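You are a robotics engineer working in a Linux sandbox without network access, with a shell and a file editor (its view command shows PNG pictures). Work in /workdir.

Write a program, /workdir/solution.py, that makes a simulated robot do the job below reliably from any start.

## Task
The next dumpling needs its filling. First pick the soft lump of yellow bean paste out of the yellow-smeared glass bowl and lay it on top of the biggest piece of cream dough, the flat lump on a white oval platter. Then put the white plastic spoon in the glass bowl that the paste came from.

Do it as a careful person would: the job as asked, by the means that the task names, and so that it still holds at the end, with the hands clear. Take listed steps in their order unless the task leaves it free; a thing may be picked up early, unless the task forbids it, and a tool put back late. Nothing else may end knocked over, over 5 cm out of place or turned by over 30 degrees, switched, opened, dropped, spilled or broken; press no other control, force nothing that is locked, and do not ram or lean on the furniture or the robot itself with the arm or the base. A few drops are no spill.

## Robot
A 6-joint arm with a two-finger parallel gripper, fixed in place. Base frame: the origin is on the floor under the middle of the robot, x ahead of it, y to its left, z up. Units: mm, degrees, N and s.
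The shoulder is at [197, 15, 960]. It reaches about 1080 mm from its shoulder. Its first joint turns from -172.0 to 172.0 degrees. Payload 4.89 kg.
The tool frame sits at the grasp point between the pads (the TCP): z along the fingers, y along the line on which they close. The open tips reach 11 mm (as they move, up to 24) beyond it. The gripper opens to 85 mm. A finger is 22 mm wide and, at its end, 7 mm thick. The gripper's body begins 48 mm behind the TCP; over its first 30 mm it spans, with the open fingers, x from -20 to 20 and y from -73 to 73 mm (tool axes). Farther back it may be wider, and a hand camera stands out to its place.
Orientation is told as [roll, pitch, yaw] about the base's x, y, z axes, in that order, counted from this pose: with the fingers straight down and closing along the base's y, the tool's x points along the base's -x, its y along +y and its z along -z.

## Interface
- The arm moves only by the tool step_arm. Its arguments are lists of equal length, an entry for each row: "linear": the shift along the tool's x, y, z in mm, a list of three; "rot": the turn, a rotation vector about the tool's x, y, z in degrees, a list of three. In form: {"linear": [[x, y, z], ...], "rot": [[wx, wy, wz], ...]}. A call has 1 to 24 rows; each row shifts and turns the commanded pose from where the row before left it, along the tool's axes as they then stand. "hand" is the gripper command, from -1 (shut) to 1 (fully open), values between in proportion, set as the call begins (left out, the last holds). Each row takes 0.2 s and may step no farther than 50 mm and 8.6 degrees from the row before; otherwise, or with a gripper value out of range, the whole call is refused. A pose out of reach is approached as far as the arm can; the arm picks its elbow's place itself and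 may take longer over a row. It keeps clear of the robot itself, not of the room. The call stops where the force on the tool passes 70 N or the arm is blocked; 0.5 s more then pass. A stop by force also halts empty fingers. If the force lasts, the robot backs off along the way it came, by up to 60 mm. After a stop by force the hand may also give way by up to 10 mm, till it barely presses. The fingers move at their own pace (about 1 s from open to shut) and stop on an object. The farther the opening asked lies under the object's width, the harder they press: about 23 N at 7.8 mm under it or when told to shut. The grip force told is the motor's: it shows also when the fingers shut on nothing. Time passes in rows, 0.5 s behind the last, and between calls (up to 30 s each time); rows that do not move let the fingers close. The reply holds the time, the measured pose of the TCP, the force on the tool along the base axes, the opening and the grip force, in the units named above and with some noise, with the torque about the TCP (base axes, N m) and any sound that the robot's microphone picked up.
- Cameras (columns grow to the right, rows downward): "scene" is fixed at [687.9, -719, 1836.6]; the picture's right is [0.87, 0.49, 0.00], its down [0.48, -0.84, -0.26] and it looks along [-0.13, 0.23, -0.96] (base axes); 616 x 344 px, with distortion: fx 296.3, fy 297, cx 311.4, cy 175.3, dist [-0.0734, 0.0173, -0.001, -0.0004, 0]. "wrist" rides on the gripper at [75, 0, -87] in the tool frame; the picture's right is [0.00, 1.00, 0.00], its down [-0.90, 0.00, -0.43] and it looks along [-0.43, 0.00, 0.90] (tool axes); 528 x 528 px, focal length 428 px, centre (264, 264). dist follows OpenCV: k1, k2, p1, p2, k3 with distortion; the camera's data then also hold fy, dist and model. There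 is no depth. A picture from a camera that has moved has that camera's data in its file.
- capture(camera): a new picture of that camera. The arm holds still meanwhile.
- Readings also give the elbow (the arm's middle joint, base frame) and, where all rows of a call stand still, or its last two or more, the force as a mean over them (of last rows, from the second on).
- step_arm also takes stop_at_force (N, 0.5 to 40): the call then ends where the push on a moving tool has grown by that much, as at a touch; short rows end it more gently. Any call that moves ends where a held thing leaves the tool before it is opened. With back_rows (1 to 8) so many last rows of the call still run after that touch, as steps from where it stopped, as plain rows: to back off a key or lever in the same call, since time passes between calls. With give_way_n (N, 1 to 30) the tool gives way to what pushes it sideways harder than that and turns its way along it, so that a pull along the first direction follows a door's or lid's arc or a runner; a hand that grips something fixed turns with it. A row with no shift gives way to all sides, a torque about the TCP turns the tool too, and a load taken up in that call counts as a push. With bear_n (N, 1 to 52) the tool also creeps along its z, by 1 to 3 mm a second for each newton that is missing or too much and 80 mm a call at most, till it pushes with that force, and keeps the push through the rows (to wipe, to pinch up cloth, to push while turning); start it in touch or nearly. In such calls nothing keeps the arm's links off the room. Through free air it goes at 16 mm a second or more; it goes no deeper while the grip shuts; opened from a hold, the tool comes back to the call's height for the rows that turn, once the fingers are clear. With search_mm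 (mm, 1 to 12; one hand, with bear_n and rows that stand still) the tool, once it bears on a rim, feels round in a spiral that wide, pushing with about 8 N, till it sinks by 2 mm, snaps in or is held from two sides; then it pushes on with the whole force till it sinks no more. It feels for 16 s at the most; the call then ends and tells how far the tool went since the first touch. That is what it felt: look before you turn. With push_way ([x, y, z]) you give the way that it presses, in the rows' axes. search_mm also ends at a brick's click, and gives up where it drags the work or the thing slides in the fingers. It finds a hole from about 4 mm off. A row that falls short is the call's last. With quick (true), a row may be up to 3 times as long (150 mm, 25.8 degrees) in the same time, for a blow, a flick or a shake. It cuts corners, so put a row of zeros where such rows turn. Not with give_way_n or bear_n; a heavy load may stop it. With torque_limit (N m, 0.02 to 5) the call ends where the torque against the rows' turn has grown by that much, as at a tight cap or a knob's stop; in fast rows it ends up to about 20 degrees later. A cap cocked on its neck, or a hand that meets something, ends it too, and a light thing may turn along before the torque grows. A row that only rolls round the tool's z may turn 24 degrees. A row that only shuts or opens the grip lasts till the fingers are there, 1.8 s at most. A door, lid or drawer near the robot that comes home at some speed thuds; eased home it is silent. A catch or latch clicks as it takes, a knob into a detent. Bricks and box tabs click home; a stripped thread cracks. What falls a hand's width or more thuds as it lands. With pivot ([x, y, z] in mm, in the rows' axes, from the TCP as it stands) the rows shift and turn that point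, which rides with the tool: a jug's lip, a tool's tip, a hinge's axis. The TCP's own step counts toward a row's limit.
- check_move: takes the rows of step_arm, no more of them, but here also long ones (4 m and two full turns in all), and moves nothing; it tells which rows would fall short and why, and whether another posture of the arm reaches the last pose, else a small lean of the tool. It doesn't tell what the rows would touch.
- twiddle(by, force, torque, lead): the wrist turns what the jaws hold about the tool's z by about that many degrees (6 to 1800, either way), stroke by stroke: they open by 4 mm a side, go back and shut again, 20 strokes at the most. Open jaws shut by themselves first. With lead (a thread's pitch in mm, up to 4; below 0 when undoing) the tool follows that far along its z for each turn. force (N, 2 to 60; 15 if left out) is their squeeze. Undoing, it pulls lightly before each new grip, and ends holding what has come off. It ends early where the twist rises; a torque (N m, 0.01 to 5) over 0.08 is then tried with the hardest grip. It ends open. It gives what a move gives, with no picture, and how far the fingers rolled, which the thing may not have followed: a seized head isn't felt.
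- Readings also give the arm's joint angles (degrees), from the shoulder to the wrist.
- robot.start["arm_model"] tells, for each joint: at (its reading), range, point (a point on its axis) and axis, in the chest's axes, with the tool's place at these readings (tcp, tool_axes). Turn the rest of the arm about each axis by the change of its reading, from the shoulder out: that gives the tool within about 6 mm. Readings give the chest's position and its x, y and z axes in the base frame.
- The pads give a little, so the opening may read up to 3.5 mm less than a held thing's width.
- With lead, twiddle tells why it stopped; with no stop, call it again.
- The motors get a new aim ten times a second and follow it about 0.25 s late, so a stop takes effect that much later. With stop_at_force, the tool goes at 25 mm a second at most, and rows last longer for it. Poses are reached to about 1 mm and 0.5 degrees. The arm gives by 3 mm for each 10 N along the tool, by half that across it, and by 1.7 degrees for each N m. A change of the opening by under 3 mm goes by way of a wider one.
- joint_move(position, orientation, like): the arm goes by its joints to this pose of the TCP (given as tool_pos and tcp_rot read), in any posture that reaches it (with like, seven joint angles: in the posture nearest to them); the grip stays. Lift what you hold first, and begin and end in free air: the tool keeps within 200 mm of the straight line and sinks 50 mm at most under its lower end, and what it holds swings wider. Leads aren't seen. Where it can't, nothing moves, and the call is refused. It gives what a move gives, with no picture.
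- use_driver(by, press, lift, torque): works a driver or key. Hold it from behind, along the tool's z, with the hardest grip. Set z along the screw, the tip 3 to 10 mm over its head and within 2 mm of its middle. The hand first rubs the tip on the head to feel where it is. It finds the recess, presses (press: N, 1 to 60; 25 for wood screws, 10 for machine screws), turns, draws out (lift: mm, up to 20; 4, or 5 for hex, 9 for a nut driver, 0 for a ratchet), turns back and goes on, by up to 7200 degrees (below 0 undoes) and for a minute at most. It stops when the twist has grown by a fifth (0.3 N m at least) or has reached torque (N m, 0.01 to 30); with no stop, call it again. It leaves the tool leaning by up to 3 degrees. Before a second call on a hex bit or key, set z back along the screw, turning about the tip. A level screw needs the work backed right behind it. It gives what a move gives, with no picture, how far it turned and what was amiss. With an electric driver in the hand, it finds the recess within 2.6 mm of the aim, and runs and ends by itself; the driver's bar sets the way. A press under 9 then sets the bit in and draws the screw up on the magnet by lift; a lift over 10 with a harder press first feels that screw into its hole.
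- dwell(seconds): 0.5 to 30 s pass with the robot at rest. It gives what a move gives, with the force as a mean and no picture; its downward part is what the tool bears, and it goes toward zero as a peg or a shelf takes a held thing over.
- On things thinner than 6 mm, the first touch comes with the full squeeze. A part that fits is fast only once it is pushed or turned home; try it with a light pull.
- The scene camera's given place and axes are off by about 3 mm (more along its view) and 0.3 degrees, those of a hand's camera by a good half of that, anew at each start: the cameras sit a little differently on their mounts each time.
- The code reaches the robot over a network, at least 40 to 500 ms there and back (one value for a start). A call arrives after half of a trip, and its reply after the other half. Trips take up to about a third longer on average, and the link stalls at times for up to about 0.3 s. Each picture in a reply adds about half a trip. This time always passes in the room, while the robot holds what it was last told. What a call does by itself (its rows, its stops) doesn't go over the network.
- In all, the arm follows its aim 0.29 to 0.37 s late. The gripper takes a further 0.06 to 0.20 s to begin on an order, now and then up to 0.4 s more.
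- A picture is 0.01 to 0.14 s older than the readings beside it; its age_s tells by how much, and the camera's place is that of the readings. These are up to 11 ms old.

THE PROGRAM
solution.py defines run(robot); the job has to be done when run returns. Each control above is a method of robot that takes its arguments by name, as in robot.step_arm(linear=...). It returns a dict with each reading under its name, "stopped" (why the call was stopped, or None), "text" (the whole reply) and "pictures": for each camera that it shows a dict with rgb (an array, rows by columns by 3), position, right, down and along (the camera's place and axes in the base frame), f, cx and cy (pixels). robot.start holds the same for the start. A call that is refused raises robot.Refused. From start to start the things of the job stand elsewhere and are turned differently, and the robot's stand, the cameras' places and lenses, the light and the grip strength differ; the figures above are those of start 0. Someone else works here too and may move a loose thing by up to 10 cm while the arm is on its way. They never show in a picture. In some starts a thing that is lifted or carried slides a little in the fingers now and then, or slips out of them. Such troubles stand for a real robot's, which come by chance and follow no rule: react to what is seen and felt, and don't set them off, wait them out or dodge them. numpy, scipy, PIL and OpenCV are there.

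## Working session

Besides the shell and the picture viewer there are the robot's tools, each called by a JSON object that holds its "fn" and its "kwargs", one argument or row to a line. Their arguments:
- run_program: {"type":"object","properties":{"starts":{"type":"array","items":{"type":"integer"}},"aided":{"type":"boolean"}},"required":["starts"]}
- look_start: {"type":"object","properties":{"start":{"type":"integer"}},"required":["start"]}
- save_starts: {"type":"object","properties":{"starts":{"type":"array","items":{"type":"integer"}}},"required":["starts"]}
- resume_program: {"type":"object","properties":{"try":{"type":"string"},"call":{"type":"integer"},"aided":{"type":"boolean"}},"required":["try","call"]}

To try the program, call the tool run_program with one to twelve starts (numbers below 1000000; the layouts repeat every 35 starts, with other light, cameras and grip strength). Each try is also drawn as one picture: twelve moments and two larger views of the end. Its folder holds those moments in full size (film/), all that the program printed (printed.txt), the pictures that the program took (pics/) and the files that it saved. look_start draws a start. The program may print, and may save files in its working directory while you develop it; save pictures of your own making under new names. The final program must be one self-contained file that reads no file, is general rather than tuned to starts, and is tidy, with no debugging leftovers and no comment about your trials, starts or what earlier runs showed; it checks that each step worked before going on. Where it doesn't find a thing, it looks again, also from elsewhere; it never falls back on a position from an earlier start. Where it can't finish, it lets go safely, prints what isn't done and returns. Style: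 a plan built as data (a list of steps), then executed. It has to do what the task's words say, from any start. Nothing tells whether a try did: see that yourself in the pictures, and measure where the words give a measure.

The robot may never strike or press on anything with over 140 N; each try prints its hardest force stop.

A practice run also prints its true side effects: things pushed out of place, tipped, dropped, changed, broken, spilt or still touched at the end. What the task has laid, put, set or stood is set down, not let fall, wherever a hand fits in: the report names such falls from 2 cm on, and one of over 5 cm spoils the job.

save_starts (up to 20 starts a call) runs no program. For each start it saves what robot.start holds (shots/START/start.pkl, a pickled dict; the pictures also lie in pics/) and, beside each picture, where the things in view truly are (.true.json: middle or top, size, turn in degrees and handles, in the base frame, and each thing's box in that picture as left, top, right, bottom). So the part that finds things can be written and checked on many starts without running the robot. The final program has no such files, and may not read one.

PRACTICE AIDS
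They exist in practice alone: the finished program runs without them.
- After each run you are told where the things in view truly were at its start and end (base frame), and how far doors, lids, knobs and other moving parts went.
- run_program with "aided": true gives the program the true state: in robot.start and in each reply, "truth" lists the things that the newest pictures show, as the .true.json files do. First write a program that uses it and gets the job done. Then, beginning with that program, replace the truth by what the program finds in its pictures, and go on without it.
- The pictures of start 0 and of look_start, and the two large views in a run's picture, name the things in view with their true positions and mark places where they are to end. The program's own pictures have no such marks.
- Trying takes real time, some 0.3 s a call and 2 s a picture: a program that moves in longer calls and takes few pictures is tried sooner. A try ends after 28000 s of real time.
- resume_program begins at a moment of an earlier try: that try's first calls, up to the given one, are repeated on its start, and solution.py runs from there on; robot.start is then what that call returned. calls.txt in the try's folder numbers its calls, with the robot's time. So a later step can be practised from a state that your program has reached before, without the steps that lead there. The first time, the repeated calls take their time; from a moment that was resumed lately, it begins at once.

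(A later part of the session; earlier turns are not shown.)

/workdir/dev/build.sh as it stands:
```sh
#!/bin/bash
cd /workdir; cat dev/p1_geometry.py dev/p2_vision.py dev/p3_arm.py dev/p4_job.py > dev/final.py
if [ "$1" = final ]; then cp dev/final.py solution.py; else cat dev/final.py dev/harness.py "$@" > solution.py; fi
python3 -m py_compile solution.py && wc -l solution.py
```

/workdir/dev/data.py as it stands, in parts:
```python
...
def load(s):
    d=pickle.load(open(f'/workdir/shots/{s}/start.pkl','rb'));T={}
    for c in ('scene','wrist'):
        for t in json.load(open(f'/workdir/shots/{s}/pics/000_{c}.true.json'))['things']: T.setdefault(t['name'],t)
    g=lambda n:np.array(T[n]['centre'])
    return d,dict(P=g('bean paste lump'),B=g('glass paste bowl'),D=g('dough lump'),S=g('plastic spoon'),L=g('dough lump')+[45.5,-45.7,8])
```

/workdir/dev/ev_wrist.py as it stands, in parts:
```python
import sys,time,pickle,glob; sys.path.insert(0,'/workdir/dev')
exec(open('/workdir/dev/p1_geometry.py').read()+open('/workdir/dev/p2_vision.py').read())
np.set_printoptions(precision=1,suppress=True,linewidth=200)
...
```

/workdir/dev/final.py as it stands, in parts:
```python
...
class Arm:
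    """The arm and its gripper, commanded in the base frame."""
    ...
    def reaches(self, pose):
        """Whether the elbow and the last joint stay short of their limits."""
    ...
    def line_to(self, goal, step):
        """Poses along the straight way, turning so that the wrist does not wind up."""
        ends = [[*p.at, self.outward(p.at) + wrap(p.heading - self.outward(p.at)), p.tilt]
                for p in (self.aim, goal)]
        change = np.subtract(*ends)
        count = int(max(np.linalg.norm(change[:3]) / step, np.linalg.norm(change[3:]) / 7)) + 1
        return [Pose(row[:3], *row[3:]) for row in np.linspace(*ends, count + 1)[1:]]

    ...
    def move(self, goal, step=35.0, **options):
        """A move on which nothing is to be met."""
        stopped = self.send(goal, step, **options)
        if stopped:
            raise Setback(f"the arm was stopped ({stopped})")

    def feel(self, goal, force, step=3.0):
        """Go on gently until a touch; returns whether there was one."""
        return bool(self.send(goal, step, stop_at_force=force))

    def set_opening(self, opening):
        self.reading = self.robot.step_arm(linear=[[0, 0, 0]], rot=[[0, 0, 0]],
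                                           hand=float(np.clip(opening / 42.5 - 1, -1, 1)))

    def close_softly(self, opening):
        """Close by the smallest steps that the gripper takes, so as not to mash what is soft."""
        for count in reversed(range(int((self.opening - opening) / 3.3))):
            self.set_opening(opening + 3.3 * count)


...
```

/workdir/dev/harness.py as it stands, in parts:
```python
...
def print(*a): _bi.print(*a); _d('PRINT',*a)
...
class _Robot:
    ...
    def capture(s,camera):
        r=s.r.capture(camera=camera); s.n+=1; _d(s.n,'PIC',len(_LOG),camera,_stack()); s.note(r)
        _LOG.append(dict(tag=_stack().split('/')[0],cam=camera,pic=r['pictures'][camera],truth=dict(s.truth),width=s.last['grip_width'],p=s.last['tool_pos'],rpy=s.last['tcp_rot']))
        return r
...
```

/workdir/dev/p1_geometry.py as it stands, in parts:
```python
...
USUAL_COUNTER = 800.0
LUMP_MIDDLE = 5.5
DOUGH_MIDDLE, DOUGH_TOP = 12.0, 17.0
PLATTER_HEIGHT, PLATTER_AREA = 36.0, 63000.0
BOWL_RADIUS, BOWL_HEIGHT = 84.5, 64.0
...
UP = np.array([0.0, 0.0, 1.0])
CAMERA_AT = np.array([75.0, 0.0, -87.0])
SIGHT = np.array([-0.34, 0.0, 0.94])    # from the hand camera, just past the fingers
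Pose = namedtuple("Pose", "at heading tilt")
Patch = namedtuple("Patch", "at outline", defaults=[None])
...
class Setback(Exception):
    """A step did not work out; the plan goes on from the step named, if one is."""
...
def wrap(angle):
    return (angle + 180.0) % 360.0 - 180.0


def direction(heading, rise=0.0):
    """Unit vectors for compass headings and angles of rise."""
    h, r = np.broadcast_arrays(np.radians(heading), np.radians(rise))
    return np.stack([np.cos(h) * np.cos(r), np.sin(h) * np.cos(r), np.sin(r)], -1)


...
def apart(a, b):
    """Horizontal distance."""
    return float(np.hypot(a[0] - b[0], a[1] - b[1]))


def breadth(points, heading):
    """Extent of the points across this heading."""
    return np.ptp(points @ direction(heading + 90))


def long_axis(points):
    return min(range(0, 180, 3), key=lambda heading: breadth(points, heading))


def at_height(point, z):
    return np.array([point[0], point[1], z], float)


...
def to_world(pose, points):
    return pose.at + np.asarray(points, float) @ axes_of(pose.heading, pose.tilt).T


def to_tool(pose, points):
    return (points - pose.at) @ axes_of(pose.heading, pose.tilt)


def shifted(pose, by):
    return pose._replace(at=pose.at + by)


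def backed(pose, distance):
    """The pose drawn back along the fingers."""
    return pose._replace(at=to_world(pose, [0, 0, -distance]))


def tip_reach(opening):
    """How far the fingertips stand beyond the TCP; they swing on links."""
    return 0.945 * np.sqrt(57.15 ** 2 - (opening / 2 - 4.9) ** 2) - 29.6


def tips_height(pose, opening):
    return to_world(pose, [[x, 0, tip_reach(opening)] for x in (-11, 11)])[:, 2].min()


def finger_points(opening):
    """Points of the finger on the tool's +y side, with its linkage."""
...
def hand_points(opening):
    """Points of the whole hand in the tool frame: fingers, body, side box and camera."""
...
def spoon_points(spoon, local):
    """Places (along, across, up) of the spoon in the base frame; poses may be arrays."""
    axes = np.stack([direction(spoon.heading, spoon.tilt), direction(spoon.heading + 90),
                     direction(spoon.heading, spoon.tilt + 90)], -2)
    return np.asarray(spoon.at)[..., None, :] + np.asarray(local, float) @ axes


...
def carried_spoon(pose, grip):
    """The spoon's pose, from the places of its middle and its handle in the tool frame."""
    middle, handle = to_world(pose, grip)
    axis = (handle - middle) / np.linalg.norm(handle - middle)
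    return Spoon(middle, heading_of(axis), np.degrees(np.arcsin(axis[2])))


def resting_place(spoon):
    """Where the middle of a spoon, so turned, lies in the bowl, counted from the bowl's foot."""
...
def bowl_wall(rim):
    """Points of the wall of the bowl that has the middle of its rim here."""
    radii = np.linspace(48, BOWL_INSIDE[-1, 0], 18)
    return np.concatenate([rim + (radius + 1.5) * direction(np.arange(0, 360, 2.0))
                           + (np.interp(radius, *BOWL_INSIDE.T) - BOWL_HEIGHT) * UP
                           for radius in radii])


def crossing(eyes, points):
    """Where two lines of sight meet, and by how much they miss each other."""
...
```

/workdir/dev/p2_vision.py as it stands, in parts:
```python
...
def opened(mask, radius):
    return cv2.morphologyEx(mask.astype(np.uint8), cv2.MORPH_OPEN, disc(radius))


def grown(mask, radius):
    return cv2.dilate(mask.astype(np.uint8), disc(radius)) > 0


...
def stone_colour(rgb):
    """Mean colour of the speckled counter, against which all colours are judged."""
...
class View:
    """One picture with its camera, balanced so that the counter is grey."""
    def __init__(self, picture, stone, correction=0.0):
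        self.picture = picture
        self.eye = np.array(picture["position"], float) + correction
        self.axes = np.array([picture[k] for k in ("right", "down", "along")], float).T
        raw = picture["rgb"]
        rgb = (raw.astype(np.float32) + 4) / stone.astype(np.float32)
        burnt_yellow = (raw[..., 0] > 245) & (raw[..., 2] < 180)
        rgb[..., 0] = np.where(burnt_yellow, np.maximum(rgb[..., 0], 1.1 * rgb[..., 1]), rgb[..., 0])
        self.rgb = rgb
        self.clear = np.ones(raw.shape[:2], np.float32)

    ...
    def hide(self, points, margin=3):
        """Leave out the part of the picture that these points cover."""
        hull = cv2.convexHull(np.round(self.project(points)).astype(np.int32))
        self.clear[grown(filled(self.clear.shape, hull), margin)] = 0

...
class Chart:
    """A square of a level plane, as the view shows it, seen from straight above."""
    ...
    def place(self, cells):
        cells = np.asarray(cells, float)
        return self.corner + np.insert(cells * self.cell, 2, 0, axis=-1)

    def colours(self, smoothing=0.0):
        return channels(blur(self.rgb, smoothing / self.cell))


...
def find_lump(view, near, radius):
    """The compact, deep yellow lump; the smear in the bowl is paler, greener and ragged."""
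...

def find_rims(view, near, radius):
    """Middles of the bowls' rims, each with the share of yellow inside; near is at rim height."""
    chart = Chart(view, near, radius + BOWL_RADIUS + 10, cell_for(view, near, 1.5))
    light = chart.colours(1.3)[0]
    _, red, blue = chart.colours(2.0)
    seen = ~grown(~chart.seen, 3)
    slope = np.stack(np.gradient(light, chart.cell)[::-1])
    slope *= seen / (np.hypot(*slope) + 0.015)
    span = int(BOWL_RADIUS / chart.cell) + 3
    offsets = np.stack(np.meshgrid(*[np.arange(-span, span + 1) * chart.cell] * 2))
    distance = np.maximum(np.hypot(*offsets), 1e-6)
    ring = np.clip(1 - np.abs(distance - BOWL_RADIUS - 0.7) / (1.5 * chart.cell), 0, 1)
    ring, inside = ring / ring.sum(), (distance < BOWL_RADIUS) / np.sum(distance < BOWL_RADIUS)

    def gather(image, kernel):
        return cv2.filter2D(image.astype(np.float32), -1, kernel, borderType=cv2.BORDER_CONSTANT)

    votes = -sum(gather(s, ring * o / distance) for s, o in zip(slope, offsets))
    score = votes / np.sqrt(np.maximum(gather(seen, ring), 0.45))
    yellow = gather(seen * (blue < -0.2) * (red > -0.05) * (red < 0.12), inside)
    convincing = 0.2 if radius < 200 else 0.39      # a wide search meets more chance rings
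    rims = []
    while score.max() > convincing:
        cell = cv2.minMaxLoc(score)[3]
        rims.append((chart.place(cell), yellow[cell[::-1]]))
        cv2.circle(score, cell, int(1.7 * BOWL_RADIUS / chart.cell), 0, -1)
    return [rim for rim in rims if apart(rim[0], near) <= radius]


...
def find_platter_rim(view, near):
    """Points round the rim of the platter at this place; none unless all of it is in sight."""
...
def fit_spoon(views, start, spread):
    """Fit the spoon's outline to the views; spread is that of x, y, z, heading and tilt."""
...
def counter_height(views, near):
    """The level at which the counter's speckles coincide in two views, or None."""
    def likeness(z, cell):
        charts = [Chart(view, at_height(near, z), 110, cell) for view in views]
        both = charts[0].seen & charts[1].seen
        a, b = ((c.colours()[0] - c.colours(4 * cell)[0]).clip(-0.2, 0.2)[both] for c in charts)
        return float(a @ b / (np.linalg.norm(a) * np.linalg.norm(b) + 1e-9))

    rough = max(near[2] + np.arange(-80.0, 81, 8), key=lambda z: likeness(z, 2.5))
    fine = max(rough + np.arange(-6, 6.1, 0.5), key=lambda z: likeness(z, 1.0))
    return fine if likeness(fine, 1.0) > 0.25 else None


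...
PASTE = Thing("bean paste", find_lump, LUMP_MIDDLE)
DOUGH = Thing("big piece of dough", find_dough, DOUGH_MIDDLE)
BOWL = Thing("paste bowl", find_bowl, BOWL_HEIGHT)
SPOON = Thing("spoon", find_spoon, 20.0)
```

```bash
cd /workdir; cp dev/p4_job.py dev/p4_job.bak; cat > dev/p4_job.py <<'EOF'
# ---------------------------------------------------------------- the job

HIGH_LOOK, LOW_LOOK = 300.0, 175.0      # from the hand camera to what it looks at
FREE_HEIGHT = 120.0                     # of the fingertips, when the empty hand travels
LAST_STRETCH = 12 * UP                  # every grip and release ends straight down
MARGIN = 12.0                           # wished for between the hand and the dishes
SPOON_GRIP = [-2.0, 0.0, 2.0]           # on the neck, which stands highest over the platter
SPOON_OPENING, SPOON_REST_TILT = 28.0, 13.0

Option = namedtuple("Option", "cost pose entry opening closed", defaults=[None])


class Job:
    """What is known of the room, and the steps of the job."""

    def __init__(self, robot):
        self.robot, self.arm = robot, Arm(robot)
        self.attempt = 0                # how often the step at hand has failed
        self.counter, self.counter_felt = USUAL_COUNTER, False
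        self.stone = {}
        self.scene_correction = np.zeros(3)
        self.places = {}
        self.other_dishes = np.empty((0, 3))
        self.held = None                # the thing in the hand,
        self.taken = None               # the option by which it was gripped
        self.grip = None                # and where it is in the tool frame
        self.blocked = []               # poses on the way to which the hand met something
        self.squeeze = 0.83             # opening on the paste, as a share of its width

    # ---- looking

    def view_of(self, camera, picture=None):
        picture = picture or self.robot.capture(camera=camera)["pictures"][camera]
        if camera not in self.stone:
            self.stone[camera] = stone_colour(picture["rgb"])
        if camera == "scene":
            return View(picture, self.stone[camera], self.scene_correction)
        view = View(picture, self.stone[camera])
        for side in (1, -1):
            view.hide(to_world(self.arm.pose, finger_points(self.arm.opening) * [1, side, 1]))
        return view

    def look_pose(self, target, distance, side=0.0):
        seen_at = CAMERA_AT + [0, side, 0] + distance * SIGHT
        for tilt in range(-5, 46, 3):
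            pose = Pose(np.zeros(3), self.arm.outward(target), tilt)
            pose = shifted(pose, target - to_world(pose, seen_at))
            if self.arm.reaches(pose):
                return pose
        return None

    def look(self, target, distance=HIGH_LOOK, side=0.0):
        pose = self.look_pose(target, distance, side)
        if pose is None:
            raise Setback("the place to look at is out of reach")
        self.arm.move(pose, 25.0 if self.held else 40.0)
        view = self.view_of("wrist")
        if self.held is PASTE:
            half = self.arm.opening / 2
            view.hide(to_world(self.arm.pose, list(product((-22, 22), (-half, half), (12, 28)))))
        return view

    def expected(self, thing):
        """Where the thing was last seen; failing that, at the dough or amid the fixed picture."""
        picture = self.robot.start["pictures"]["scene"]
        eye, along = np.array(picture["position"]), np.array(picture["along"])
        middle = eye + along * (self.counter - eye[2]) / along[2]
        return at_height(self.places.get(thing, self.places.get(DOUGH, middle)),
                         self.counter + thing.height)

    def spot(self, thing, view, near, radius):
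        """Look for the thing in this view and note its place."""
        found = thing.find(view, near, radius)
        if found:
            self.places[thing] = found.at
        return found

    def spot_in_scene(self, thing, scene):
        return self.spot(thing, scene, self.expected(thing), 300 if thing is SPOON else 750)

    def search(self, thing):
        """Look for a missing thing from above and from all round, with both cameras."""
        middle = self.expected(thing)
        for shift in [0 * UP, *(160 * direction(np.arange(0, 360, 60)))]:
            if self.look_pose(middle + shift, HIGH_LOOK):
                self.rise(FREE_HEIGHT)
                if (self.spot(thing, self.look(middle + shift), middle + shift, 150)
                        or self.spot_in_scene(thing, self.view_of("scene"))):
                    return
        raise Setback(f"the {thing.name} is not to be seen")

    def locate(self, thing, distance=HIGH_LOOK):
        """Bring the thing into the middle of the hand camera's view; returns it and the view."""
        if thing not in self.places:
            self.search(thing)
        for side in (0, 0, 30, -30):
            aim = self.places[thing]
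            view = self.look(aim, distance, side)
            found = self.spot(thing, view, aim, 120)
            if found and apart(found.at, aim) < 30:
                return found, view
            if not found:
                self.search(thing)
                distance = HIGH_LOOK
        raise Setback(f"the {thing.name} cannot be seen clearly")

    def second_look(self, view, target):
        """Note the bowl if this view has it, then look from beside, away from the glass."""
        self.spot(BOWL, view, at_height(target, self.counter + BOWL_HEIGHT), 190)
        side = np.copysign(70, (self.expected(BOWL) - target) @ view.axes[:, 0])
        return self.look(target, side=side)

    def lies_at(self, thing, support, leeway):
        """Whether the thing is seen to lie at the middle of its support."""
        self.rise(FREE_HEIGHT)
        found, view = self.locate(thing)
        if apart(found.at, self.expected(support)) > 150:
            return False
        under = self.spot(support, view, self.expected(support), 120) or self.locate(support)[0]
        return apart(found.at, under.at) < leeway

    # ---- choosing and making moves

    def choose(self, options):
        """The cheapest option in reach, counting want of room and likeness to blocked tries."""
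        bowl = [bowl_wall(self.expected(BOWL))] if BOWL in self.places else []
        dishes = cKDTree(np.concatenate([self.other_dishes, *bowl]))
        best, least = None, np.inf
        for option in sorted(options, key=lambda option: option.cost):
            pose = option.pose
            if option.cost >= least:
                break
            way = [pose] + [backed(shifted(pose, LAST_STRETCH), back) for back in (0, 20, 40, 70)]
            if not all(map(self.arm.reaches, way + self.arm.line_to(option.entry, 40))):
                continue
            hand = hand_points(option.opening)
            room = dishes.query(np.concatenate([to_world(stop, hand) for stop in way]),
                                distance_upper_bound=MARGIN)[0].min()
            repeats = sum(apart(old.at, pose.at) < 30 and abs(old.tilt - pose.tilt) < 12
                          and abs(wrap(old.heading - pose.heading)) < 45 for old in self.blocked)
            cost = option.cost + 8 * max(MARGIN - room, 0) + 40 * repeats
            if room > 3 and cost < least:
                best, least = option, cost
        if best is None:
            raise Setback("there is no way to get the hand there")
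        return best

    def raised(self, pose, height):
        """The pose drawn back along the fingers till their tips are so high over the counter."""
        lack = self.counter + height - tips_height(pose, self.arm.opening)
        return backed(pose, max(lack, 0) / np.cos(np.radians(pose.tilt)))

    def rise(self, height, step=20.0):
        goal = self.raised(self.arm.aim, height)
        if np.linalg.norm(goal.at - self.arm.aim.at) > 2:
            self.arm.move(goal, step)

    def pick_option(self, cost, pose, opening, closed=None):
        entry = self.raised(shifted(pose, LAST_STRETCH), FREE_HEIGHT)
        return Option(cost, pose, entry, opening, closed)

    def hover(self, option):
        """Come down along the fingers to a little short of a grip, and look from there."""
        self.arm.set_opening(option.opening)
        self.arm.move(option.entry)
        if self.arm.feel(backed(shifted(option.pose, LAST_STRETCH), 50), 4.0, 5.0):
            self.blocked.append(option.pose)
            raise Setback("something is in the hand's way")
        return self.view_of("wrist")

    def lower(self, pose, force, overshoot):
        """Go on to the pose and past it until a touch; returns how far above it that came."""
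        touched = (self.arm.feel(shifted(pose, LAST_STRETCH), force + 1, 5.0)
                   or self.arm.feel(shifted(pose, -overshoot * UP), force, 2.0))
        return self.arm.pose.at[2] - pose.at[2] if touched else None

    def release(self, opening):
        self.arm.set_opening(opening)
        self.held = None
        self.rise(FREE_HEIGHT, 15.0)

    def lost(self, resume):
        thing, self.held = self.held, None
        self.places[thing] = at_height(self.arm.pose.at, self.counter + thing.height)
        return Setback(f"the {thing.name} is not in the hand", resume)

    # ---- the steps: the room

    def survey(self):
        """Measure the counter's height and take everything's place from the fixed camera."""
        picture = self.robot.start["pictures"]["scene"]
        scene = self.view_of("scene", picture)
        if not self.spot_in_scene(PASTE, scene):
            self.spot_in_scene(DOUGH, scene)
            self.search(PASTE)
        middle = at_height(self.expected(PASTE), self.counter)
        views = [self.look(middle, HIGH_LOOK + 30 * (1 + self.attempt), side) for side in (40, -40)]
        self.counter = counter_height(views, middle)
        self.places[PASTE] = self.expected(PASTE)
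        rough = self.spot_in_scene(PASTE, scene)
        exact = rough and find_lump(views[1], rough.at, 20)
        if exact:
            self.scene_correction = exact.at - rough.at
            scene = self.view_of("scene", picture)
        for thing in (PASTE, DOUGH, BOWL, SPOON):
            self.spot_in_scene(thing, scene)
        rims = find_rims(scene, at_height(middle, self.counter + BOWL_HEIGHT), 450)
        bowls = [bowl_wall(at) for at, _ in rims if apart(at, self.expected(BOWL)) > 30]
        platter = at_height(self.expected(DOUGH), self.counter + PLATTER_HEIGHT)
        self.other_dishes = np.concatenate([find_platter_rim(scene, platter), *bowls])

    def correct_heights(self, by):
        """The first touch tells by how much the hand camera misjudges heights."""
        self.counter, self.counter_felt = self.counter + by, True
        self.places = {thing: at + by * UP for thing, at in self.places.items()}

    # ---- the steps: the paste

    def pinches(self, lump, clutter):
        """Ways to pinch the lump: across it or, where room is short, by its ends."""
        axis, bowl = long_axis(lump.outline), self.expected(BOWL)
        for quarter, skew, tilt in product(range(4), range(-20, 21, 10), range(-30, 31, 5)):
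            heading, end_on = axis + 90 * quarter + skew, quarter % 2
            opening = breadth(lump.outline, heading) + 11
            closed = (self.squeeze - 0.13 * end_on) * breadth(lump.outline, heading - skew)
            tips = lump.at + 11 * np.sin(np.radians(tilt)) * direction(heading)
            pose = backed(Pose(tips, heading, tilt), tip_reach(closed))
            pose = shifted(pose, (lump.at[2] - LUMP_MIDDLE - tips_height(pose, closed)) * UP)
            sight = to_world(backed(pose, 60), CAMERA_AT) - lump.at
            through_glass = (apart(lump.at + sight * BOWL_HEIGHT / sight[2], bowl) - 15
                             < BOWL_RADIUS < apart(lump.at, bowl))
            offsets = np.abs(to_tool(Pose(tips, heading, 0), clutter))
            underfoot = np.sum((offsets[:, 0] < 12) & (offsets[:, 1] < opening / 2 + 8))
            cost = (25 * end_on + 0.6 * abs(skew) + abs(tilt) + 30 * through_glass
                    + 0.25 * underfoot + 0.03 * abs(wrap(heading - self.arm.outward(lump.at))))
            yield self.pick_option(cost, pose, opening, closed)

    def grip_paste(self):
        self.rise(FREE_HEIGHT)
        lump, view = self.locate(PASTE)
        other_view = self.second_look(view, lump.at)
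        other = find_lump(other_view, lump.at, 25)
        if not other:
            raise Setback("the paste is no longer where it was")
        at, miss = crossing([view.eye, other_view.eye], [lump.at, other.at])
        if miss > 5 or not -12 < at[2] - self.counter < 45:
            raise Setback("the two views of the paste disagree")
        self.places[PASTE] = at

        option = self.choose(self.pinches(Patch(at, lump.outline), find_clutter(view, at)))
        lump = find_lump(self.hover(option), at, 10)
        if not lump:
            raise Setback("the paste is no longer where it was")
        pose = shifted(option.pose, lump.at - at)
        touch = self.lower(pose, 2.5, 15)
        if touch is None or touch > 11:
            self.blocked.append(pose)
            raise Setback("the fingertips did not come down beside the paste")
        floor = tips_height(self.arm.pose, self.arm.opening)
        if not self.counter_felt:
            self.correct_heights(floor - max(at[2] - LUMP_MIDDLE - 1.5, self.counter))
        lift = floor + 1.2 - tips_height(self.arm.aim, option.closed)
        self.arm.move(shifted(self.arm.aim, lift * UP))
        self.arm.close_softly(option.closed)
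        self.held, self.taken = PASTE, option._replace(pose=self.arm.aim)
        self.grip = to_tool(self.arm.pose, at_height(lump.at, floor + LUMP_MIDDLE))

    def paste_in_hand(self):
        """The lump between the fingers; if it is gone, the next pinch will be firmer."""
        lump = find_lump(self.view_of("wrist"), to_world(self.arm.pose, self.grip), 16)
        if not lump:
            self.squeeze = max(self.squeeze - 0.05, 0.73)
            raise self.lost("check paste")
        self.grip = to_tool(self.arm.pose, lump.at)
        return lump

    def lay_paste(self):
        """Carry the lump low, and let it go just over the dough, lengthwise."""
        self.rise(BOWL_HEIGHT + 14, 10.0)
        lump, heading = self.paste_in_hand(), self.arm.pose.heading
        dough, _ = self.locate(DOUGH, LOW_LOOK)
        axis, options = long_axis(dough.outline), []
        for turn in range(-180, 180, 10):
            pose = Pose(np.zeros(3), heading + turn, self.taken.pose.tilt)
            lift = self.counter + DOUGH_TOP + 1.7 - tips_height(pose, self.arm.opening)
            pose = shifted(pose, at_height(dough.at - to_world(pose, self.grip), lift))
            cost = (breadth(lump.outline, axis - turn)
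                    + 0.08 * abs(wrap(pose.heading - self.arm.pose.heading)))
            options.append(Option(cost, pose, shifted(pose, 40 * UP), self.arm.opening + 9))
        option = self.choose(options)
        self.arm.move(option.entry, 15.0)
        self.paste_in_hand()
        pose = shifted(option.pose, at_height(dough.at - to_world(option.pose, self.grip), 0))
        touch = self.lower(pose, 1.5, 0)
        if touch is not None and touch > 12:
            raise Setback("the hand was stopped above the dough")
        self.places[PASTE] = at_height(dough.at, self.counter + DOUGH_TOP + LUMP_MIDDLE)
        self.release(option.opening)

    def check_paste(self):
        if not self.lies_at(PASTE, DOUGH, 14):
            raise Setback("the paste does not lie on the dough", "grip paste")

    # ---- the steps: the spoon

    def spoon_grips(self, spoon):
        """Ways to grip the handle, best leaning as the hand will have to at the bowl."""
        bowl = at_height(self.expected(BOWL), self.counter + 115)
        outward = self.arm.outward(bowl)
        needed = next((tilt for tilt in range(14, 27, 2) if self.arm.reaches(
            Pose(bowl + 12 * direction(outward), outward, tilt))), 28)
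        point = spoon_points(spoon, [SPOON_GRIP])[0]
        for flip, lean in product((1, -1), range(-20, 21, 2)):
            pose = Pose(point, spoon.heading + 90 - 90 * flip, flip * spoon.tilt + lean)
            cost = abs(flip * SPOON_REST_TILT + lean - needed)
            yield self.pick_option(cost, backed(pose, tip_reach(SPOON_OPENING) - 10), SPOON_OPENING)

    def note_spoon_grip(self, spoon):
        self.grip = to_tool(self.arm.pose, spoon_points(spoon, [[0, 0, 0], [50, 0, 0]])) * [1, 0, 1]

    def grip_spoon(self):
        self.rise(FREE_HEIGHT)
        spoon, view = self.locate(SPOON)
        views = [view, self.second_look(view, spoon.at)]
        spoon, score = fit_spoon(views, spoon._replace(tilt=7.0), (3, 3, 10, 2, 10))
        if score < 0.55:
            raise Setback("the two views of the spoon disagree")
        self.places[SPOON] = spoon.at
        self.spot_in_scene(BOWL, self.view_of("scene"))

        option = self.choose(self.spoon_grips(spoon))
        nearer, score = fit_spoon([self.hover(option)], spoon, (3, 3, 2, 2, 2))
        if score < 0.55:
            raise Setback("the spoon is no longer where it was")
        pose = shifted(option.pose, nearer.at - spoon.at)
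        touch = self.lower(pose, 2.5, 9)
        if touch is not None and touch > 12:
            self.blocked.append(pose)
            raise Setback("the fingertips did not come down beside the handle")
        self.arm.move(backed(self.arm.aim, 1.5))
        self.arm.set_opening(0)
        if not 4 < self.arm.opening < 15:
            self.release(SPOON_OPENING)
            raise Setback("the fingers did not close on the handle")
        self.held, self.taken = SPOON, option._replace(pose=self.arm.aim)
        self.note_spoon_grip(nearer)

    def check_spoon_held(self):
        if self.arm.opening < 3:
            raise self.lost("grip spoon")

    def lift_spoon(self):
        """Ease the spoon up and away from what its tip rests against, then lift it."""
        self.check_spoon_held()
        spoon = carried_spoon(self.arm.pose, self.grip)
        self.arm.move(shifted(self.arm.aim, 3 * direction(spoon.heading) + 15 * UP), 6.0)
        self.rise(BOWL_HEIGHT + 30)
        self.check_spoon_held()

    def put_spoon(self):
        """Lower the spoon into the bowl, lying as it will rest, until it touches."""
        self.arm.set_opening(0)
        self.check_spoon_held()
        self.rise(BOWL_HEIGHT + 30)
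        bowl, view = self.locate(BOWL, LOW_LOOK)
        self.check_spoon_held()
        spoon, score = fit_spoon([view], carried_spoon(self.arm.pose, self.grip), (6, 6, 3, 1, 2))
        if score > 0.5:
            self.note_spoon_grip(spoon)

        foot, options = at_height(bowl.at, self.counter), []
        for turn, tilt in product(range(-135, 136, 15), range(-30, 43, 2)):
            pose = Pose(np.zeros(3), self.arm.outward(foot) + turn, tilt)
            spoon = carried_spoon(pose, self.grip)
            if -6 < spoon.tilt < 28:
                pose = shifted(pose, foot + resting_place(spoon) - spoon.at)
                cost = abs(spoon.tilt - SPOON_REST_TILT) + 0.5 * abs(tilt) + 0.1 * abs(turn)
                options.append(Option(cost, pose, shifted(pose, 60 * UP), 22.0))
        option = self.choose(options)
        self.arm.move(option.entry, 15.0)
        touch = self.lower(option.pose, 1.5, 14)
        self.check_spoon_held()
        if touch is None or touch > min(18 + 6 * self.attempt, 32):
            self.blocked.append(option.pose)
            raise Setback("the spoon did not come to rest in the bowl")
        self.places[SPOON] = carried_spoon(self.arm.pose, self.grip).at
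        self.release(option.opening)

    def check_spoon(self):
        if not self.lies_at(SPOON, BOWL, 35):
            raise Setback("the spoon does not lie in the bowl", "grip spoon")

    def leave_safely(self):
        """Set down what is in the hand where it was taken, and draw the hand clear."""
        self.rise(FREE_HEIGHT)
        if self.held:
            self.arm.move(self.taken.entry, 25.0)
            self.arm.feel(self.taken.pose, 1.5)
            self.release(self.taken.opening)


Step = namedtuple("Step", "name action goal tries")
PLAN = [
    Step("survey", Job.survey, "find the things", 3),
    Step("grip paste", Job.grip_paste, "pinch the bean paste", 8),
    Step("lay paste", Job.lay_paste, "lay it on the biggest piece of dough", 8),
    Step("check paste", Job.check_paste, "see that it lies there", 7),
    Step("grip spoon", Job.grip_spoon, "grip the spoon", 8),
    Step("lift spoon", Job.lift_spoon, "lift it", 8),
    Step("put spoon", Job.put_spoon, "put it in the paste bowl", 10),
    Step("check spoon", Job.check_spoon, "see that it lies there", 4),
    Step("check again", Job.check_paste, "see that the paste has stayed on the dough", 3),
]


def run(robot):
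    job = Job(robot)
    names = [step.name for step in PLAN]
    failures = dict.fromkeys(names, 0)
    index = 0
    while index < len(PLAN):
        step = PLAN[index]
        job.attempt = failures[step.name]
        try:
            step.action(job)
            index += 1
        except Setback as setback:
            print(f"{step.name}: {setback}")
            failures[step.name] += 1
            index = names.index(setback.resume or step.name)
            if failures[step.name] >= step.tries:
                break
    if index == len(PLAN):
        print("Done: the paste lies on the dough and the spoon in the paste bowl.")
        return
    try:
        job.leave_safely()
    except Setback as setback:
        print(f"leaving: {setback}")
    print("Not done: " + "; ".join(step.goal for step in PLAN[index:]))
EOF
python3 - <<'EOF'
p='/workdir/dev/p2_vision.py'; s=open(p).read()
s=s.replace('''speckles coincide in two views, or None."""''','''speckles coincide in two views."""''')
s=s.replace("""    return fine if likeness(fine, 1.0) > 0.25 else None
""","""    if likeness(fine, 1.0) < 0.25:
        raise Setback("the counter's height cannot be made out")
    return fine
""")
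s=s.replace('''def find_rims(view''','''def find_clutter(view, near):
    """Square millimetres round the lump that are taken up by something other than the ground."""
    chart = Chart(view, near, 50, 1.0)
    _, red, blue = chart.colours(1.5)
    warmth = red - blue
    other = (np.abs(warmth - np.median(warmth)) > 0.12) | (np.abs(red - np.median(red)) > 0.2)
    other &= chart.seen & ~grown(blue < -0.3, 4)
    return chart.place(np.argwhere(opened(other, 2))[:, ::-1])


def find_rims(view''')
s=s.replace("""        rgb[..., 0] = np.where(burnt_yellow, np.maximum(rgb[..., 0], 1.1 * rgb[..., 1]), rgb[..., 0])
""","""        rgb[..., 0] = np.maximum(rgb[..., 0], 1.1 * rgb[..., 1] * burnt_yellow)
""")
open(p,'w').write(s)
EOF
dev/build.sh; awk 'length>100{print FILENAME":"FNR}' dev/p[1-4]*.py
cat > /tmp/t13.py <<'EOF'
import sys,time,pickle,glob; sys.path.insert(0,'/workdir/dev')
exec(open('/workdir/dev/p1_geometry.py').read()+open('/workdir/dev/p2_vision.py').read())
ims=[]
for r,k in [('016_start11',11),('025_start20',2),('025_start10',2),('025_start45',2),('025_start8',2),('026_start15',2),('025_start11',2),('026_start6',2),('025_start14',2),('025_start1',9),('025_start24',2),('016_start7',2)]:
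    log=pickle.load(open(f'/workdir/runs/{r}/log.pkl','rb')); stone=stone_colour(log[0]['pic']['rgb']); l=log[k]
    v=View(l['pic'],stone);P=Pose(np.array(l['p']),l['rpy'][2],-l['rpy'][1])
    for s in (1,-1): v.hide(to_world(P,finger_points(l['width'])*[1,s,1]))
    at=np.array(l['truth']['bean paste lump']['centre'],float); c=find_clutter(v,at); ch=Chart(v,at,50,1.0)
    im=np.clip(ch.rgb[...,::-1],0,255).astype(np.uint8); m=im.copy()
    q=np.round(c-ch.corner).astype(int); m[q[:,1],q[:,0]]=(0,0,255); ims.append(np.vstack([im,m]))
cv2.imwrite('/tmp/a.png',cv2.resize(np.hstack(ims),None,fx=1.3,fy=1.3))
EOF
python3 /tmp/t13.py
```

```text
1079 solution.py
```

View /tmp/a.png

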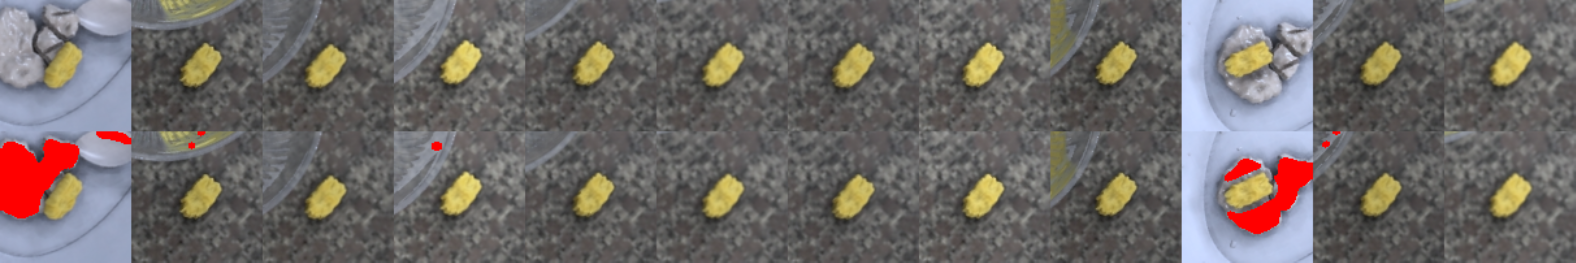

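```bash
cd /workdir; python3 - <<'EOF'
p='/workdir/dev/p4_job.py'; s=open(p).read()
s=s.replace('''until it touches."""
        self.arm.set_opening(0)
''','''until it touches."""
''')
s=s.replace("""            self.blocked.append(option.pose)
            raise Setback("the spoon did not come""","""            self.blocked.append(option.pose)
            self.arm.move(option.entry, 15.0)
            raise Setback("the spoon did not come""")
open(p,'w').write(s)
EOF
cat > dev/drop.py <<'EOF'

# practice only: lose each thing once on the way
_look=Job.look; _dropped=set()
def _look2(self,target,distance=HIGH_LOOK,side=0.0):
    if self.held and self.held.name not in _dropped:
        _dropped.add(self.held.name)
        rs=np.random.default_rng(int(abs(sum(self.robot.start['tool_pos'])*10))+len(_dropped))
        way=self.arm.line_to(self.look_pose(target,distance,side),25.); f=rs.uniform(0.02,0.98)
        self.arm.move(way[int(f*len(way))],25.)
        w=self.taken.closed or 0
        self.arm.set_opening(self.arm.opening+12); self.arm.set_opening(w)
        print('DROP',self.held.name,round(f,2),self.arm.pose.at)
    return _look(self,target,distance,side)
_look2.__name__='look'; Job.look=_look2
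EOF
dev/build.sh x dev/drop.py 2>&1 | tail -1; cat dev/build.sh
```

```text
1093 solution.py
#!/bin/bash
cd /workdir; cat dev/p1_geometry.py dev/p2_vision.py dev/p3_arm.py dev/p4_job.py > dev/final.py
if [ "$1" = final ]; then cp dev/final.py solution.py; else cat dev/final.py dev/harness.py "$@" > solution.py; fi
python3 -m py_compile solution.py && wc -l solution.py
```

```bash
cd /workdir; dev/build.sh dev/drop.py; tail -3 solution.py
```

```text
1093 solution.py
        print('DROP',self.held.name,round(f,2),self.arm.pose.at)
    return _look(self,target,distance,side)
_look2.__name__='look'; Job.look=_look2
```

{"fn": "run_program", "kwargs": {
  "starts": [25,26,28,29,30,31],
  "aided": true
}}

```text
start 25: the program ran to its end; ended at 231 s after 130 calls; force stops 0; side effects: spoon was dropped, not set down; plastic spoon was let fall 10 cm into its place; picture: runs/027_start25/film.png
truly, at the start (base frame, mm): bean paste lump middle [741.0, -560.0, 805.0]; dough lump middle [748.0, -277.0, 810.0]; plastic spoon middle [859.0, -298.0, 823.0], turned -174.0 degrees; glass paste bowl middle [726.0, -695.0, 832.0], turned 82.0 degrees; dough piece middle [776.0, -280.0, 811.0]; dough piece middle [784.0, -298.0, 811.0]; oval platter middle [793.0, -323.0, 818.0], turned -150.0 degrees
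truly, at the end (base frame, mm): bean paste lump middle [742.0, -275.0, 822.0]; dough lump middle [746.0, -278.0, 810.0]; plastic spoon middle [797.0, -484.0, 802.0], turned 163.0 degrees; glass paste bowl middle [726.0, -695.0, 832.0], turned 82.0 degrees; untied leaf parcel middle [810.0, -410.0, 811.0]; untied leaf parcel middle [841.0, -380.0, 810.0]; oval platter middle [792.0, -323.0, 818.0], turned -150.0 degrees; dough piece middle [783.0, -299.0, 811.0]; dough piece middle [775.0, -280.0, 811.0]; rice bowl middle [1049.0, -452.0, 826.0], turned -135.0 degrees; glass oil bowl middle [992.0, -579.0, 832.0], turned -135.0 degrees; leaf shred middle [588.0, -468.0, 801.0]; leaf shred middle [583.0, -459.0, 801.0]; leaf shred middle [1049.0, -546.0, 801.0]; leaf tie middle [1119.0, -260.0, 817.0]; tied leaf parcel middle [1099.0, -218.0, 813.0]
truly, parts that move: top island drawer unit drawer slides from 0 (shut) to 475 (open) mm: 0 at the start, 0 to 0 on the way, 0 at the end
DROP bean paste 0.85 [ 768.5 -306.7  887.2]
lay paste: the bean paste is not in the hand
check paste: the paste does not lie on the dough
DROP spoon 0.43 [ 782.2 -481.6  931.6]
put spoon: the spoon is not in the hand
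grip spoon: there is no way to get the hand there
grip spoon: there is no way to get the hand there
grip spoon: there is no way to get the hand there
grip spoon: there is no way to get the hand there
grip spoon: the two views of the spoon disagree
grip spoon: the two views of the spoon disagree
grip spoon: the fingertips did not come down beside the handle
grip spoon: the two views of the spoon disagree
Not done: grip the spoon; lift it; put it in the paste bowl; see that it lies there; see that the paste has stayed on the dough

start 26: the program ran to its end; ended at 231 s after 136 calls; force stops 0; side effects: none; picture: runs/027_start26/film.png
truly, at the start (base frame, mm): bean paste lump middle [706.0, -524.0, 805.0]; dough lump middle [712.0, -242.0, 810.0]; plastic spoon middle [824.0, -263.0, 823.0], turned -174.0 degrees; glass paste bowl middle [551.0, -614.0, 832.0], turned 121.0 degrees; dough piece middle [741.0, -245.0, 811.0]; dough piece middle [749.0, -263.0, 811.0]
truly, at the end (base frame, mm): bean paste lump middle [710.0, -238.0, 822.0]; dough lump middle [712.0, -242.0, 810.0]; plastic spoon middle [607.0, -701.0, 832.0], turned 126.0 degrees; glass paste bowl middle [600.0, -693.0, 832.0], turned 121.0 degrees; dough piece middle [741.0, -245.0, 811.0]; dough piece middle [748.0, -263.0, 810.0]; oval platter middle [758.0, -287.0, 818.0], turned -151.0 degrees; untied leaf parcel middle [806.0, -345.0, 810.0]; untied leaf parcel middle [775.0, -374.0, 811.0]; rice bowl middle [1013.0, -417.0, 826.0], turned -135.0 degrees; tied leaf parcel middle [1054.0, -150.0, 810.0]; tied leaf parcel middle [1064.0, -182.0, 813.0]; leaf tie middle [1083.0, -225.0, 817.0]; glass oil bowl middle [956.0, -544.0, 832.0], turned -135.0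 degrees
truly, parts that move: top island drawer unit drawer slides from 0 (shut) to 475 (open) mm: 0 at the start, 0 to 0 on the way, 0 at the end
DROP bean paste 0.89 [ 731.9 -273.   888.5]
lay paste: the bean paste is not in the hand
check paste: the paste does not lie on the dough
DROP spoon 0.38 [ 712.5 -407.   928.3]
put spoon: the spoon is not in the hand
put spoon: the arm was stopped (stopped in row 5: the held thing left the tool; the commanded pose is now the measured one)
put spoon: the spoon is not in the hand
Done: the paste lies on the dough and the spoon in the paste bowl.

start 28: the program ran to its end; ended at 110 s after 78 calls; force stops 0; side effects: none; picture: runs/027_start28/film.png
truly, at the start (base frame, mm): bean paste lump middle [635.0, -524.0, 805.0]; dough lump middle [642.0, -242.0, 810.0]; plastic spoon middle [753.0, -263.0, 823.0], turned -174.0 degrees; glass paste bowl middle [628.0, -691.0, 832.0], turned 178.0 degrees; dough piece middle [670.0, -245.0, 811.0]; dough piece middle [678.0, -263.0, 811.0]; oval platter middle [687.0, -288.0, 818.0], turned -150.0 degrees
truly, at the end (base frame, mm): bean paste lump middle [636.0, -525.0, 806.0]; dough lump middle [642.0, -242.0, 810.0]; plastic spoon middle [753.0, -263.0, 823.0], turned -174.0 degrees; glass paste bowl middle [628.0, -691.0, 832.0], turned 178.0 degrees; bean tub lid middle [463.0, -979.0, 897.0], turned -135.0 degrees; bean tub middle [463.0, -979.0, 850.0], turned -135.0 degrees; starch tub lid middle [580.0, -1075.0, 897.0], turned -135.0 degrees; dinner plate middle [262.0, -785.0, 812.0], turned -135.0 degrees; starch tub middle [580.0, -1075.0, 850.0], turned -135.0 degrees; glass oil bowl middle [886.0, -544.0, 832.0], turned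 -135.0 degrees; banana leaf middle [938.0, -677.0, 801.0]
truly, parts that move: top island drawer unit drawer slides from 0 (shut) to 475 (open) mm: 0 at the start, 0 to 0 on the way, 0 at the end
lay paste: the bean paste is not in the hand
check paste: the paste does not lie on the dough
grip paste: there is no way to get the hand there
grip paste: there is no way to get the hand there
grip paste: there is no way to get the hand there
grip paste: there is no way to get the hand there
grip paste: there is no way to get the hand there
grip paste: there is no way to get the hand there
grip paste: there is no way to get the hand there
grip paste: there is no way to get the hand there
Not done: pinch the bean paste; lay it on the biggest piece of dough; see that it lies there; grip the spoon; lift it; put it in the paste bowl; see that it lies there; see that the paste has stayed on the dough

start 29: the program ran to its end; ended at 279 s after 189 calls; force stops 0; side effects: paste is still touched; picture: runs/027_start29/film.png
truly, at the start (base frame, mm): bean paste lump middle [706.0, -524.0, 805.0]; dough lump middle [712.0, -242.0, 810.0]; plastic spoon middle [824.0, -263.0, 823.0], turned -174.0 degrees; glass paste bowl middle [629.0, -701.0, 832.0], turned -52.0 degrees; leaf shred middle [547.0, -424.0, 801.0]; leaf shred middle [553.0, -433.0, 801.0]; dough piece middle [741.0, -245.0, 811.0]; dough piece middle [749.0, -263.0, 811.0]; oval platter middle [758.0, -288.0, 818.0], turned -150.0 degrees; untied leaf parcel middle [775.0, -374.0, 811.0]; untied leaf parcel middle [806.0, -345.0, 810.0]
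truly, at the end (base frame, mm): bean paste lump middle [801.0, -416.0, 982.0]; dough lump middle [712.0, -242.0, 810.0]; plastic spoon middle [825.0, -262.0, 823.0], turned -175.0 degrees; glass paste bowl middle [629.0, -701.0, 832.0], turned -52.0 degrees; untied leaf parcel middle [775.0, -374.0, 811.0]; untied leaf parcel middle [806.0, -345.0, 810.0]; oval platter middle [758.0, -287.0, 818.0], turned -150.0 degrees; dough piece middle [750.0, -262.0, 810.0]; dough piece middle [741.0, -245.0, 811.0]; glass oil bowl middle [956.0, -544.0, 832.0], turned -135.0 degrees; rice bowl middle [1013.0, -417.0, 826.0], turned -135.0 degrees; banana leaf middle [1009.0, -677.0, 801.0]; banana leaf middle [1028.0, -691.0, 808.0]
truly, parts that move: top island drawer unit drawer slides from 0 (shut) to 475 (open) mm: 0 at the start, 0 to 0 on the way, 0 at the end
DROP bean paste 0.94 [ 737.9 -250.3  885.9]
lay paste: the bean paste is not in the hand
check paste: the paste does not lie on the dough
lay paste: the bean paste is not in the hand
check paste: the bean paste is not to be seen
check paste: the bean paste is not to be seen
check paste: the bean paste is not to be seen
check paste: the bean paste is not to be seen
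check paste: the bean paste is not to be seen
check paste: the bean paste is not to be seen
Not done: see that it lies there; grip the spoon; lift it; put it in the paste bowl; see that it lies there; see that the paste has stayed on the dough

start 30: the program ran to its end; ended at 510 s after 265 calls; force stops 0; side effects: spoon was dropped, not set down; plastic spoon was let fall 9 cm into its place; picture: runs/027_start30/film.png
truly, at the start (base frame, mm): bean paste lump middle [671.0, -489.0, 805.0]; dough lump middle [677.0, -207.0, 810.0]; plastic spoon middle [788.0, -227.0, 823.0], turned -174.0 degrees; glass paste bowl middle [627.0, -655.0, 832.0], turned 51.0 degrees; leaf shred middle [512.0, -388.0, 801.0]; leaf shred middle [518.0, -397.0, 801.0]; dough piece middle [706.0, -209.0, 811.0]; dough piece middle [713.0, -228.0, 811.0]; oval platter middle [723.0, -252.0, 818.0], turned -150.0 degrees
truly, at the end (base frame, mm): bean paste lump middle [671.0, -196.0, 820.0]; dough lump middle [677.0, -207.0, 810.0]; plastic spoon middle [740.0, -343.0, 817.0], turned 164.0 degrees; glass paste bowl middle [627.0, -655.0, 832.0], turned 51.0 degrees; bean tub lid middle [499.0, -944.0, 897.0], turned -135.0 degrees; bean tub middle [499.0, -944.0, 850.0], turned -135.0 degrees; starch tub lid middle [615.0, -1039.0, 897.0], turned -135.0 degrees; starch tub middle [615.0, -1039.0, 850.0], turned -135.0 degrees; banana leaf middle [974.0, -641.0, 801.0]; glass oil bowl middle [921.0, -508.0, 832.0], turned -135.0 degrees; banana leaf middle [992.0, -655.0, 808.0]; dinner plate middle [297.0, -749.0, 812.0], turned -135.0 degrees; untied leaf parcel middle [739.0, -339.0, 811.0]
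truly, parts that move: top island drawer unit drawer slides from 0 (shut) to 475 (open) mm: 0 at the start, 0 to 0 on the way, 0 at the end
DROP bean paste 0.59 [ 686.6 -315.1  892.4]
lay paste: the bean paste is not in the hand
check paste: the paste does not lie on the dough
DROP spoon 0.29 [ 725.4 -365.   926.6]
put spoon: the spoon is not in the hand
grip spoon: the spoon is not to be seen
grip spoon: the spoon is not to be seen
grip spoon: the spoon is not to be seen
grip spoon: the spoon is not to be seen
grip spoon: the spoon is not to be seen
grip spoon: the spoon is not to be seen
grip spoon: the spoon is not to be seen
grip spoon: the spoon is not to be seen
Not done: grip the spoon; lift it; put it in the paste bowl; see that it lies there; see that the paste has stayed on the dough

start 31: the program ran to its end; ended at 204 s after 117 calls; force stops 0; side effects: none; picture: runs/027_start31/film.png
truly, at the start (base frame, mm): bean paste lump middle [706.0, -525.0, 805.0]; dough lump middle [712.0, -242.0, 810.0]; plastic spoon middle [824.0, -263.0, 823.0], turned -174.0 degrees; glass paste bowl middle [684.0, -685.0, 832.0], turned 113.0 degrees; leaf shred middle [547.0, -424.0, 801.0]; leaf shred middle [553.0, -433.0, 801.0]; dough piece middle [741.0, -245.0, 811.0]; dough piece middle [749.0, -263.0, 811.0]; oval platter middle [758.0, -288.0, 818.0], turned -151.0 degrees; untied leaf parcel middle [775.0, -375.0, 811.0]; untied leaf parcel middle [806.0, -345.0, 810.0]
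truly, at the end (base frame, mm): bean paste lump middle [710.0, -240.0, 823.0]; dough lump middle [712.0, -242.0, 810.0]; plastic spoon middle [684.0, -689.0, 830.0], turned 131.0 degrees; glass paste bowl middle [683.0, -685.0, 832.0], turned 113.0 degrees; dough piece middle [741.0, -245.0, 811.0]; dough piece middle [749.0, -263.0, 811.0]; oval platter middle [758.0, -288.0, 818.0], turned -151.0 degrees; untied leaf parcel middle [806.0, -345.0, 810.0]; untied leaf parcel middle [775.0, -375.0, 811.0]; rice bowl middle [1013.0, -417.0, 826.0], turned -135.0 degrees; tied leaf parcel middle [1054.0, -150.0, 810.0]; tied leaf parcel middle [1064.0, -182.0, 813.0]; leaf tie middle [1083.0, -225.0, 817.0]; glass oil bowl middle [956.0, -544.0, 832.0], turned -135.0 degrees
truly, parts that move: top island drawer unit drawer slides from 0 (shut) to 475 (open) mm: 0 at the start, 0 to 0 on the way, 0 at the end
DROP bean paste 0.33 [ 715.3 -432.1  897.4]
lay paste: the bean paste is not in the hand
check paste: the paste does not lie on the dough
DROP spoon 0.62 [ 725.3 -545.1  935.8]
put spoon: the spoon is not in the hand
Done: the paste lies on the dough and the spoon in the paste bowl.
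```

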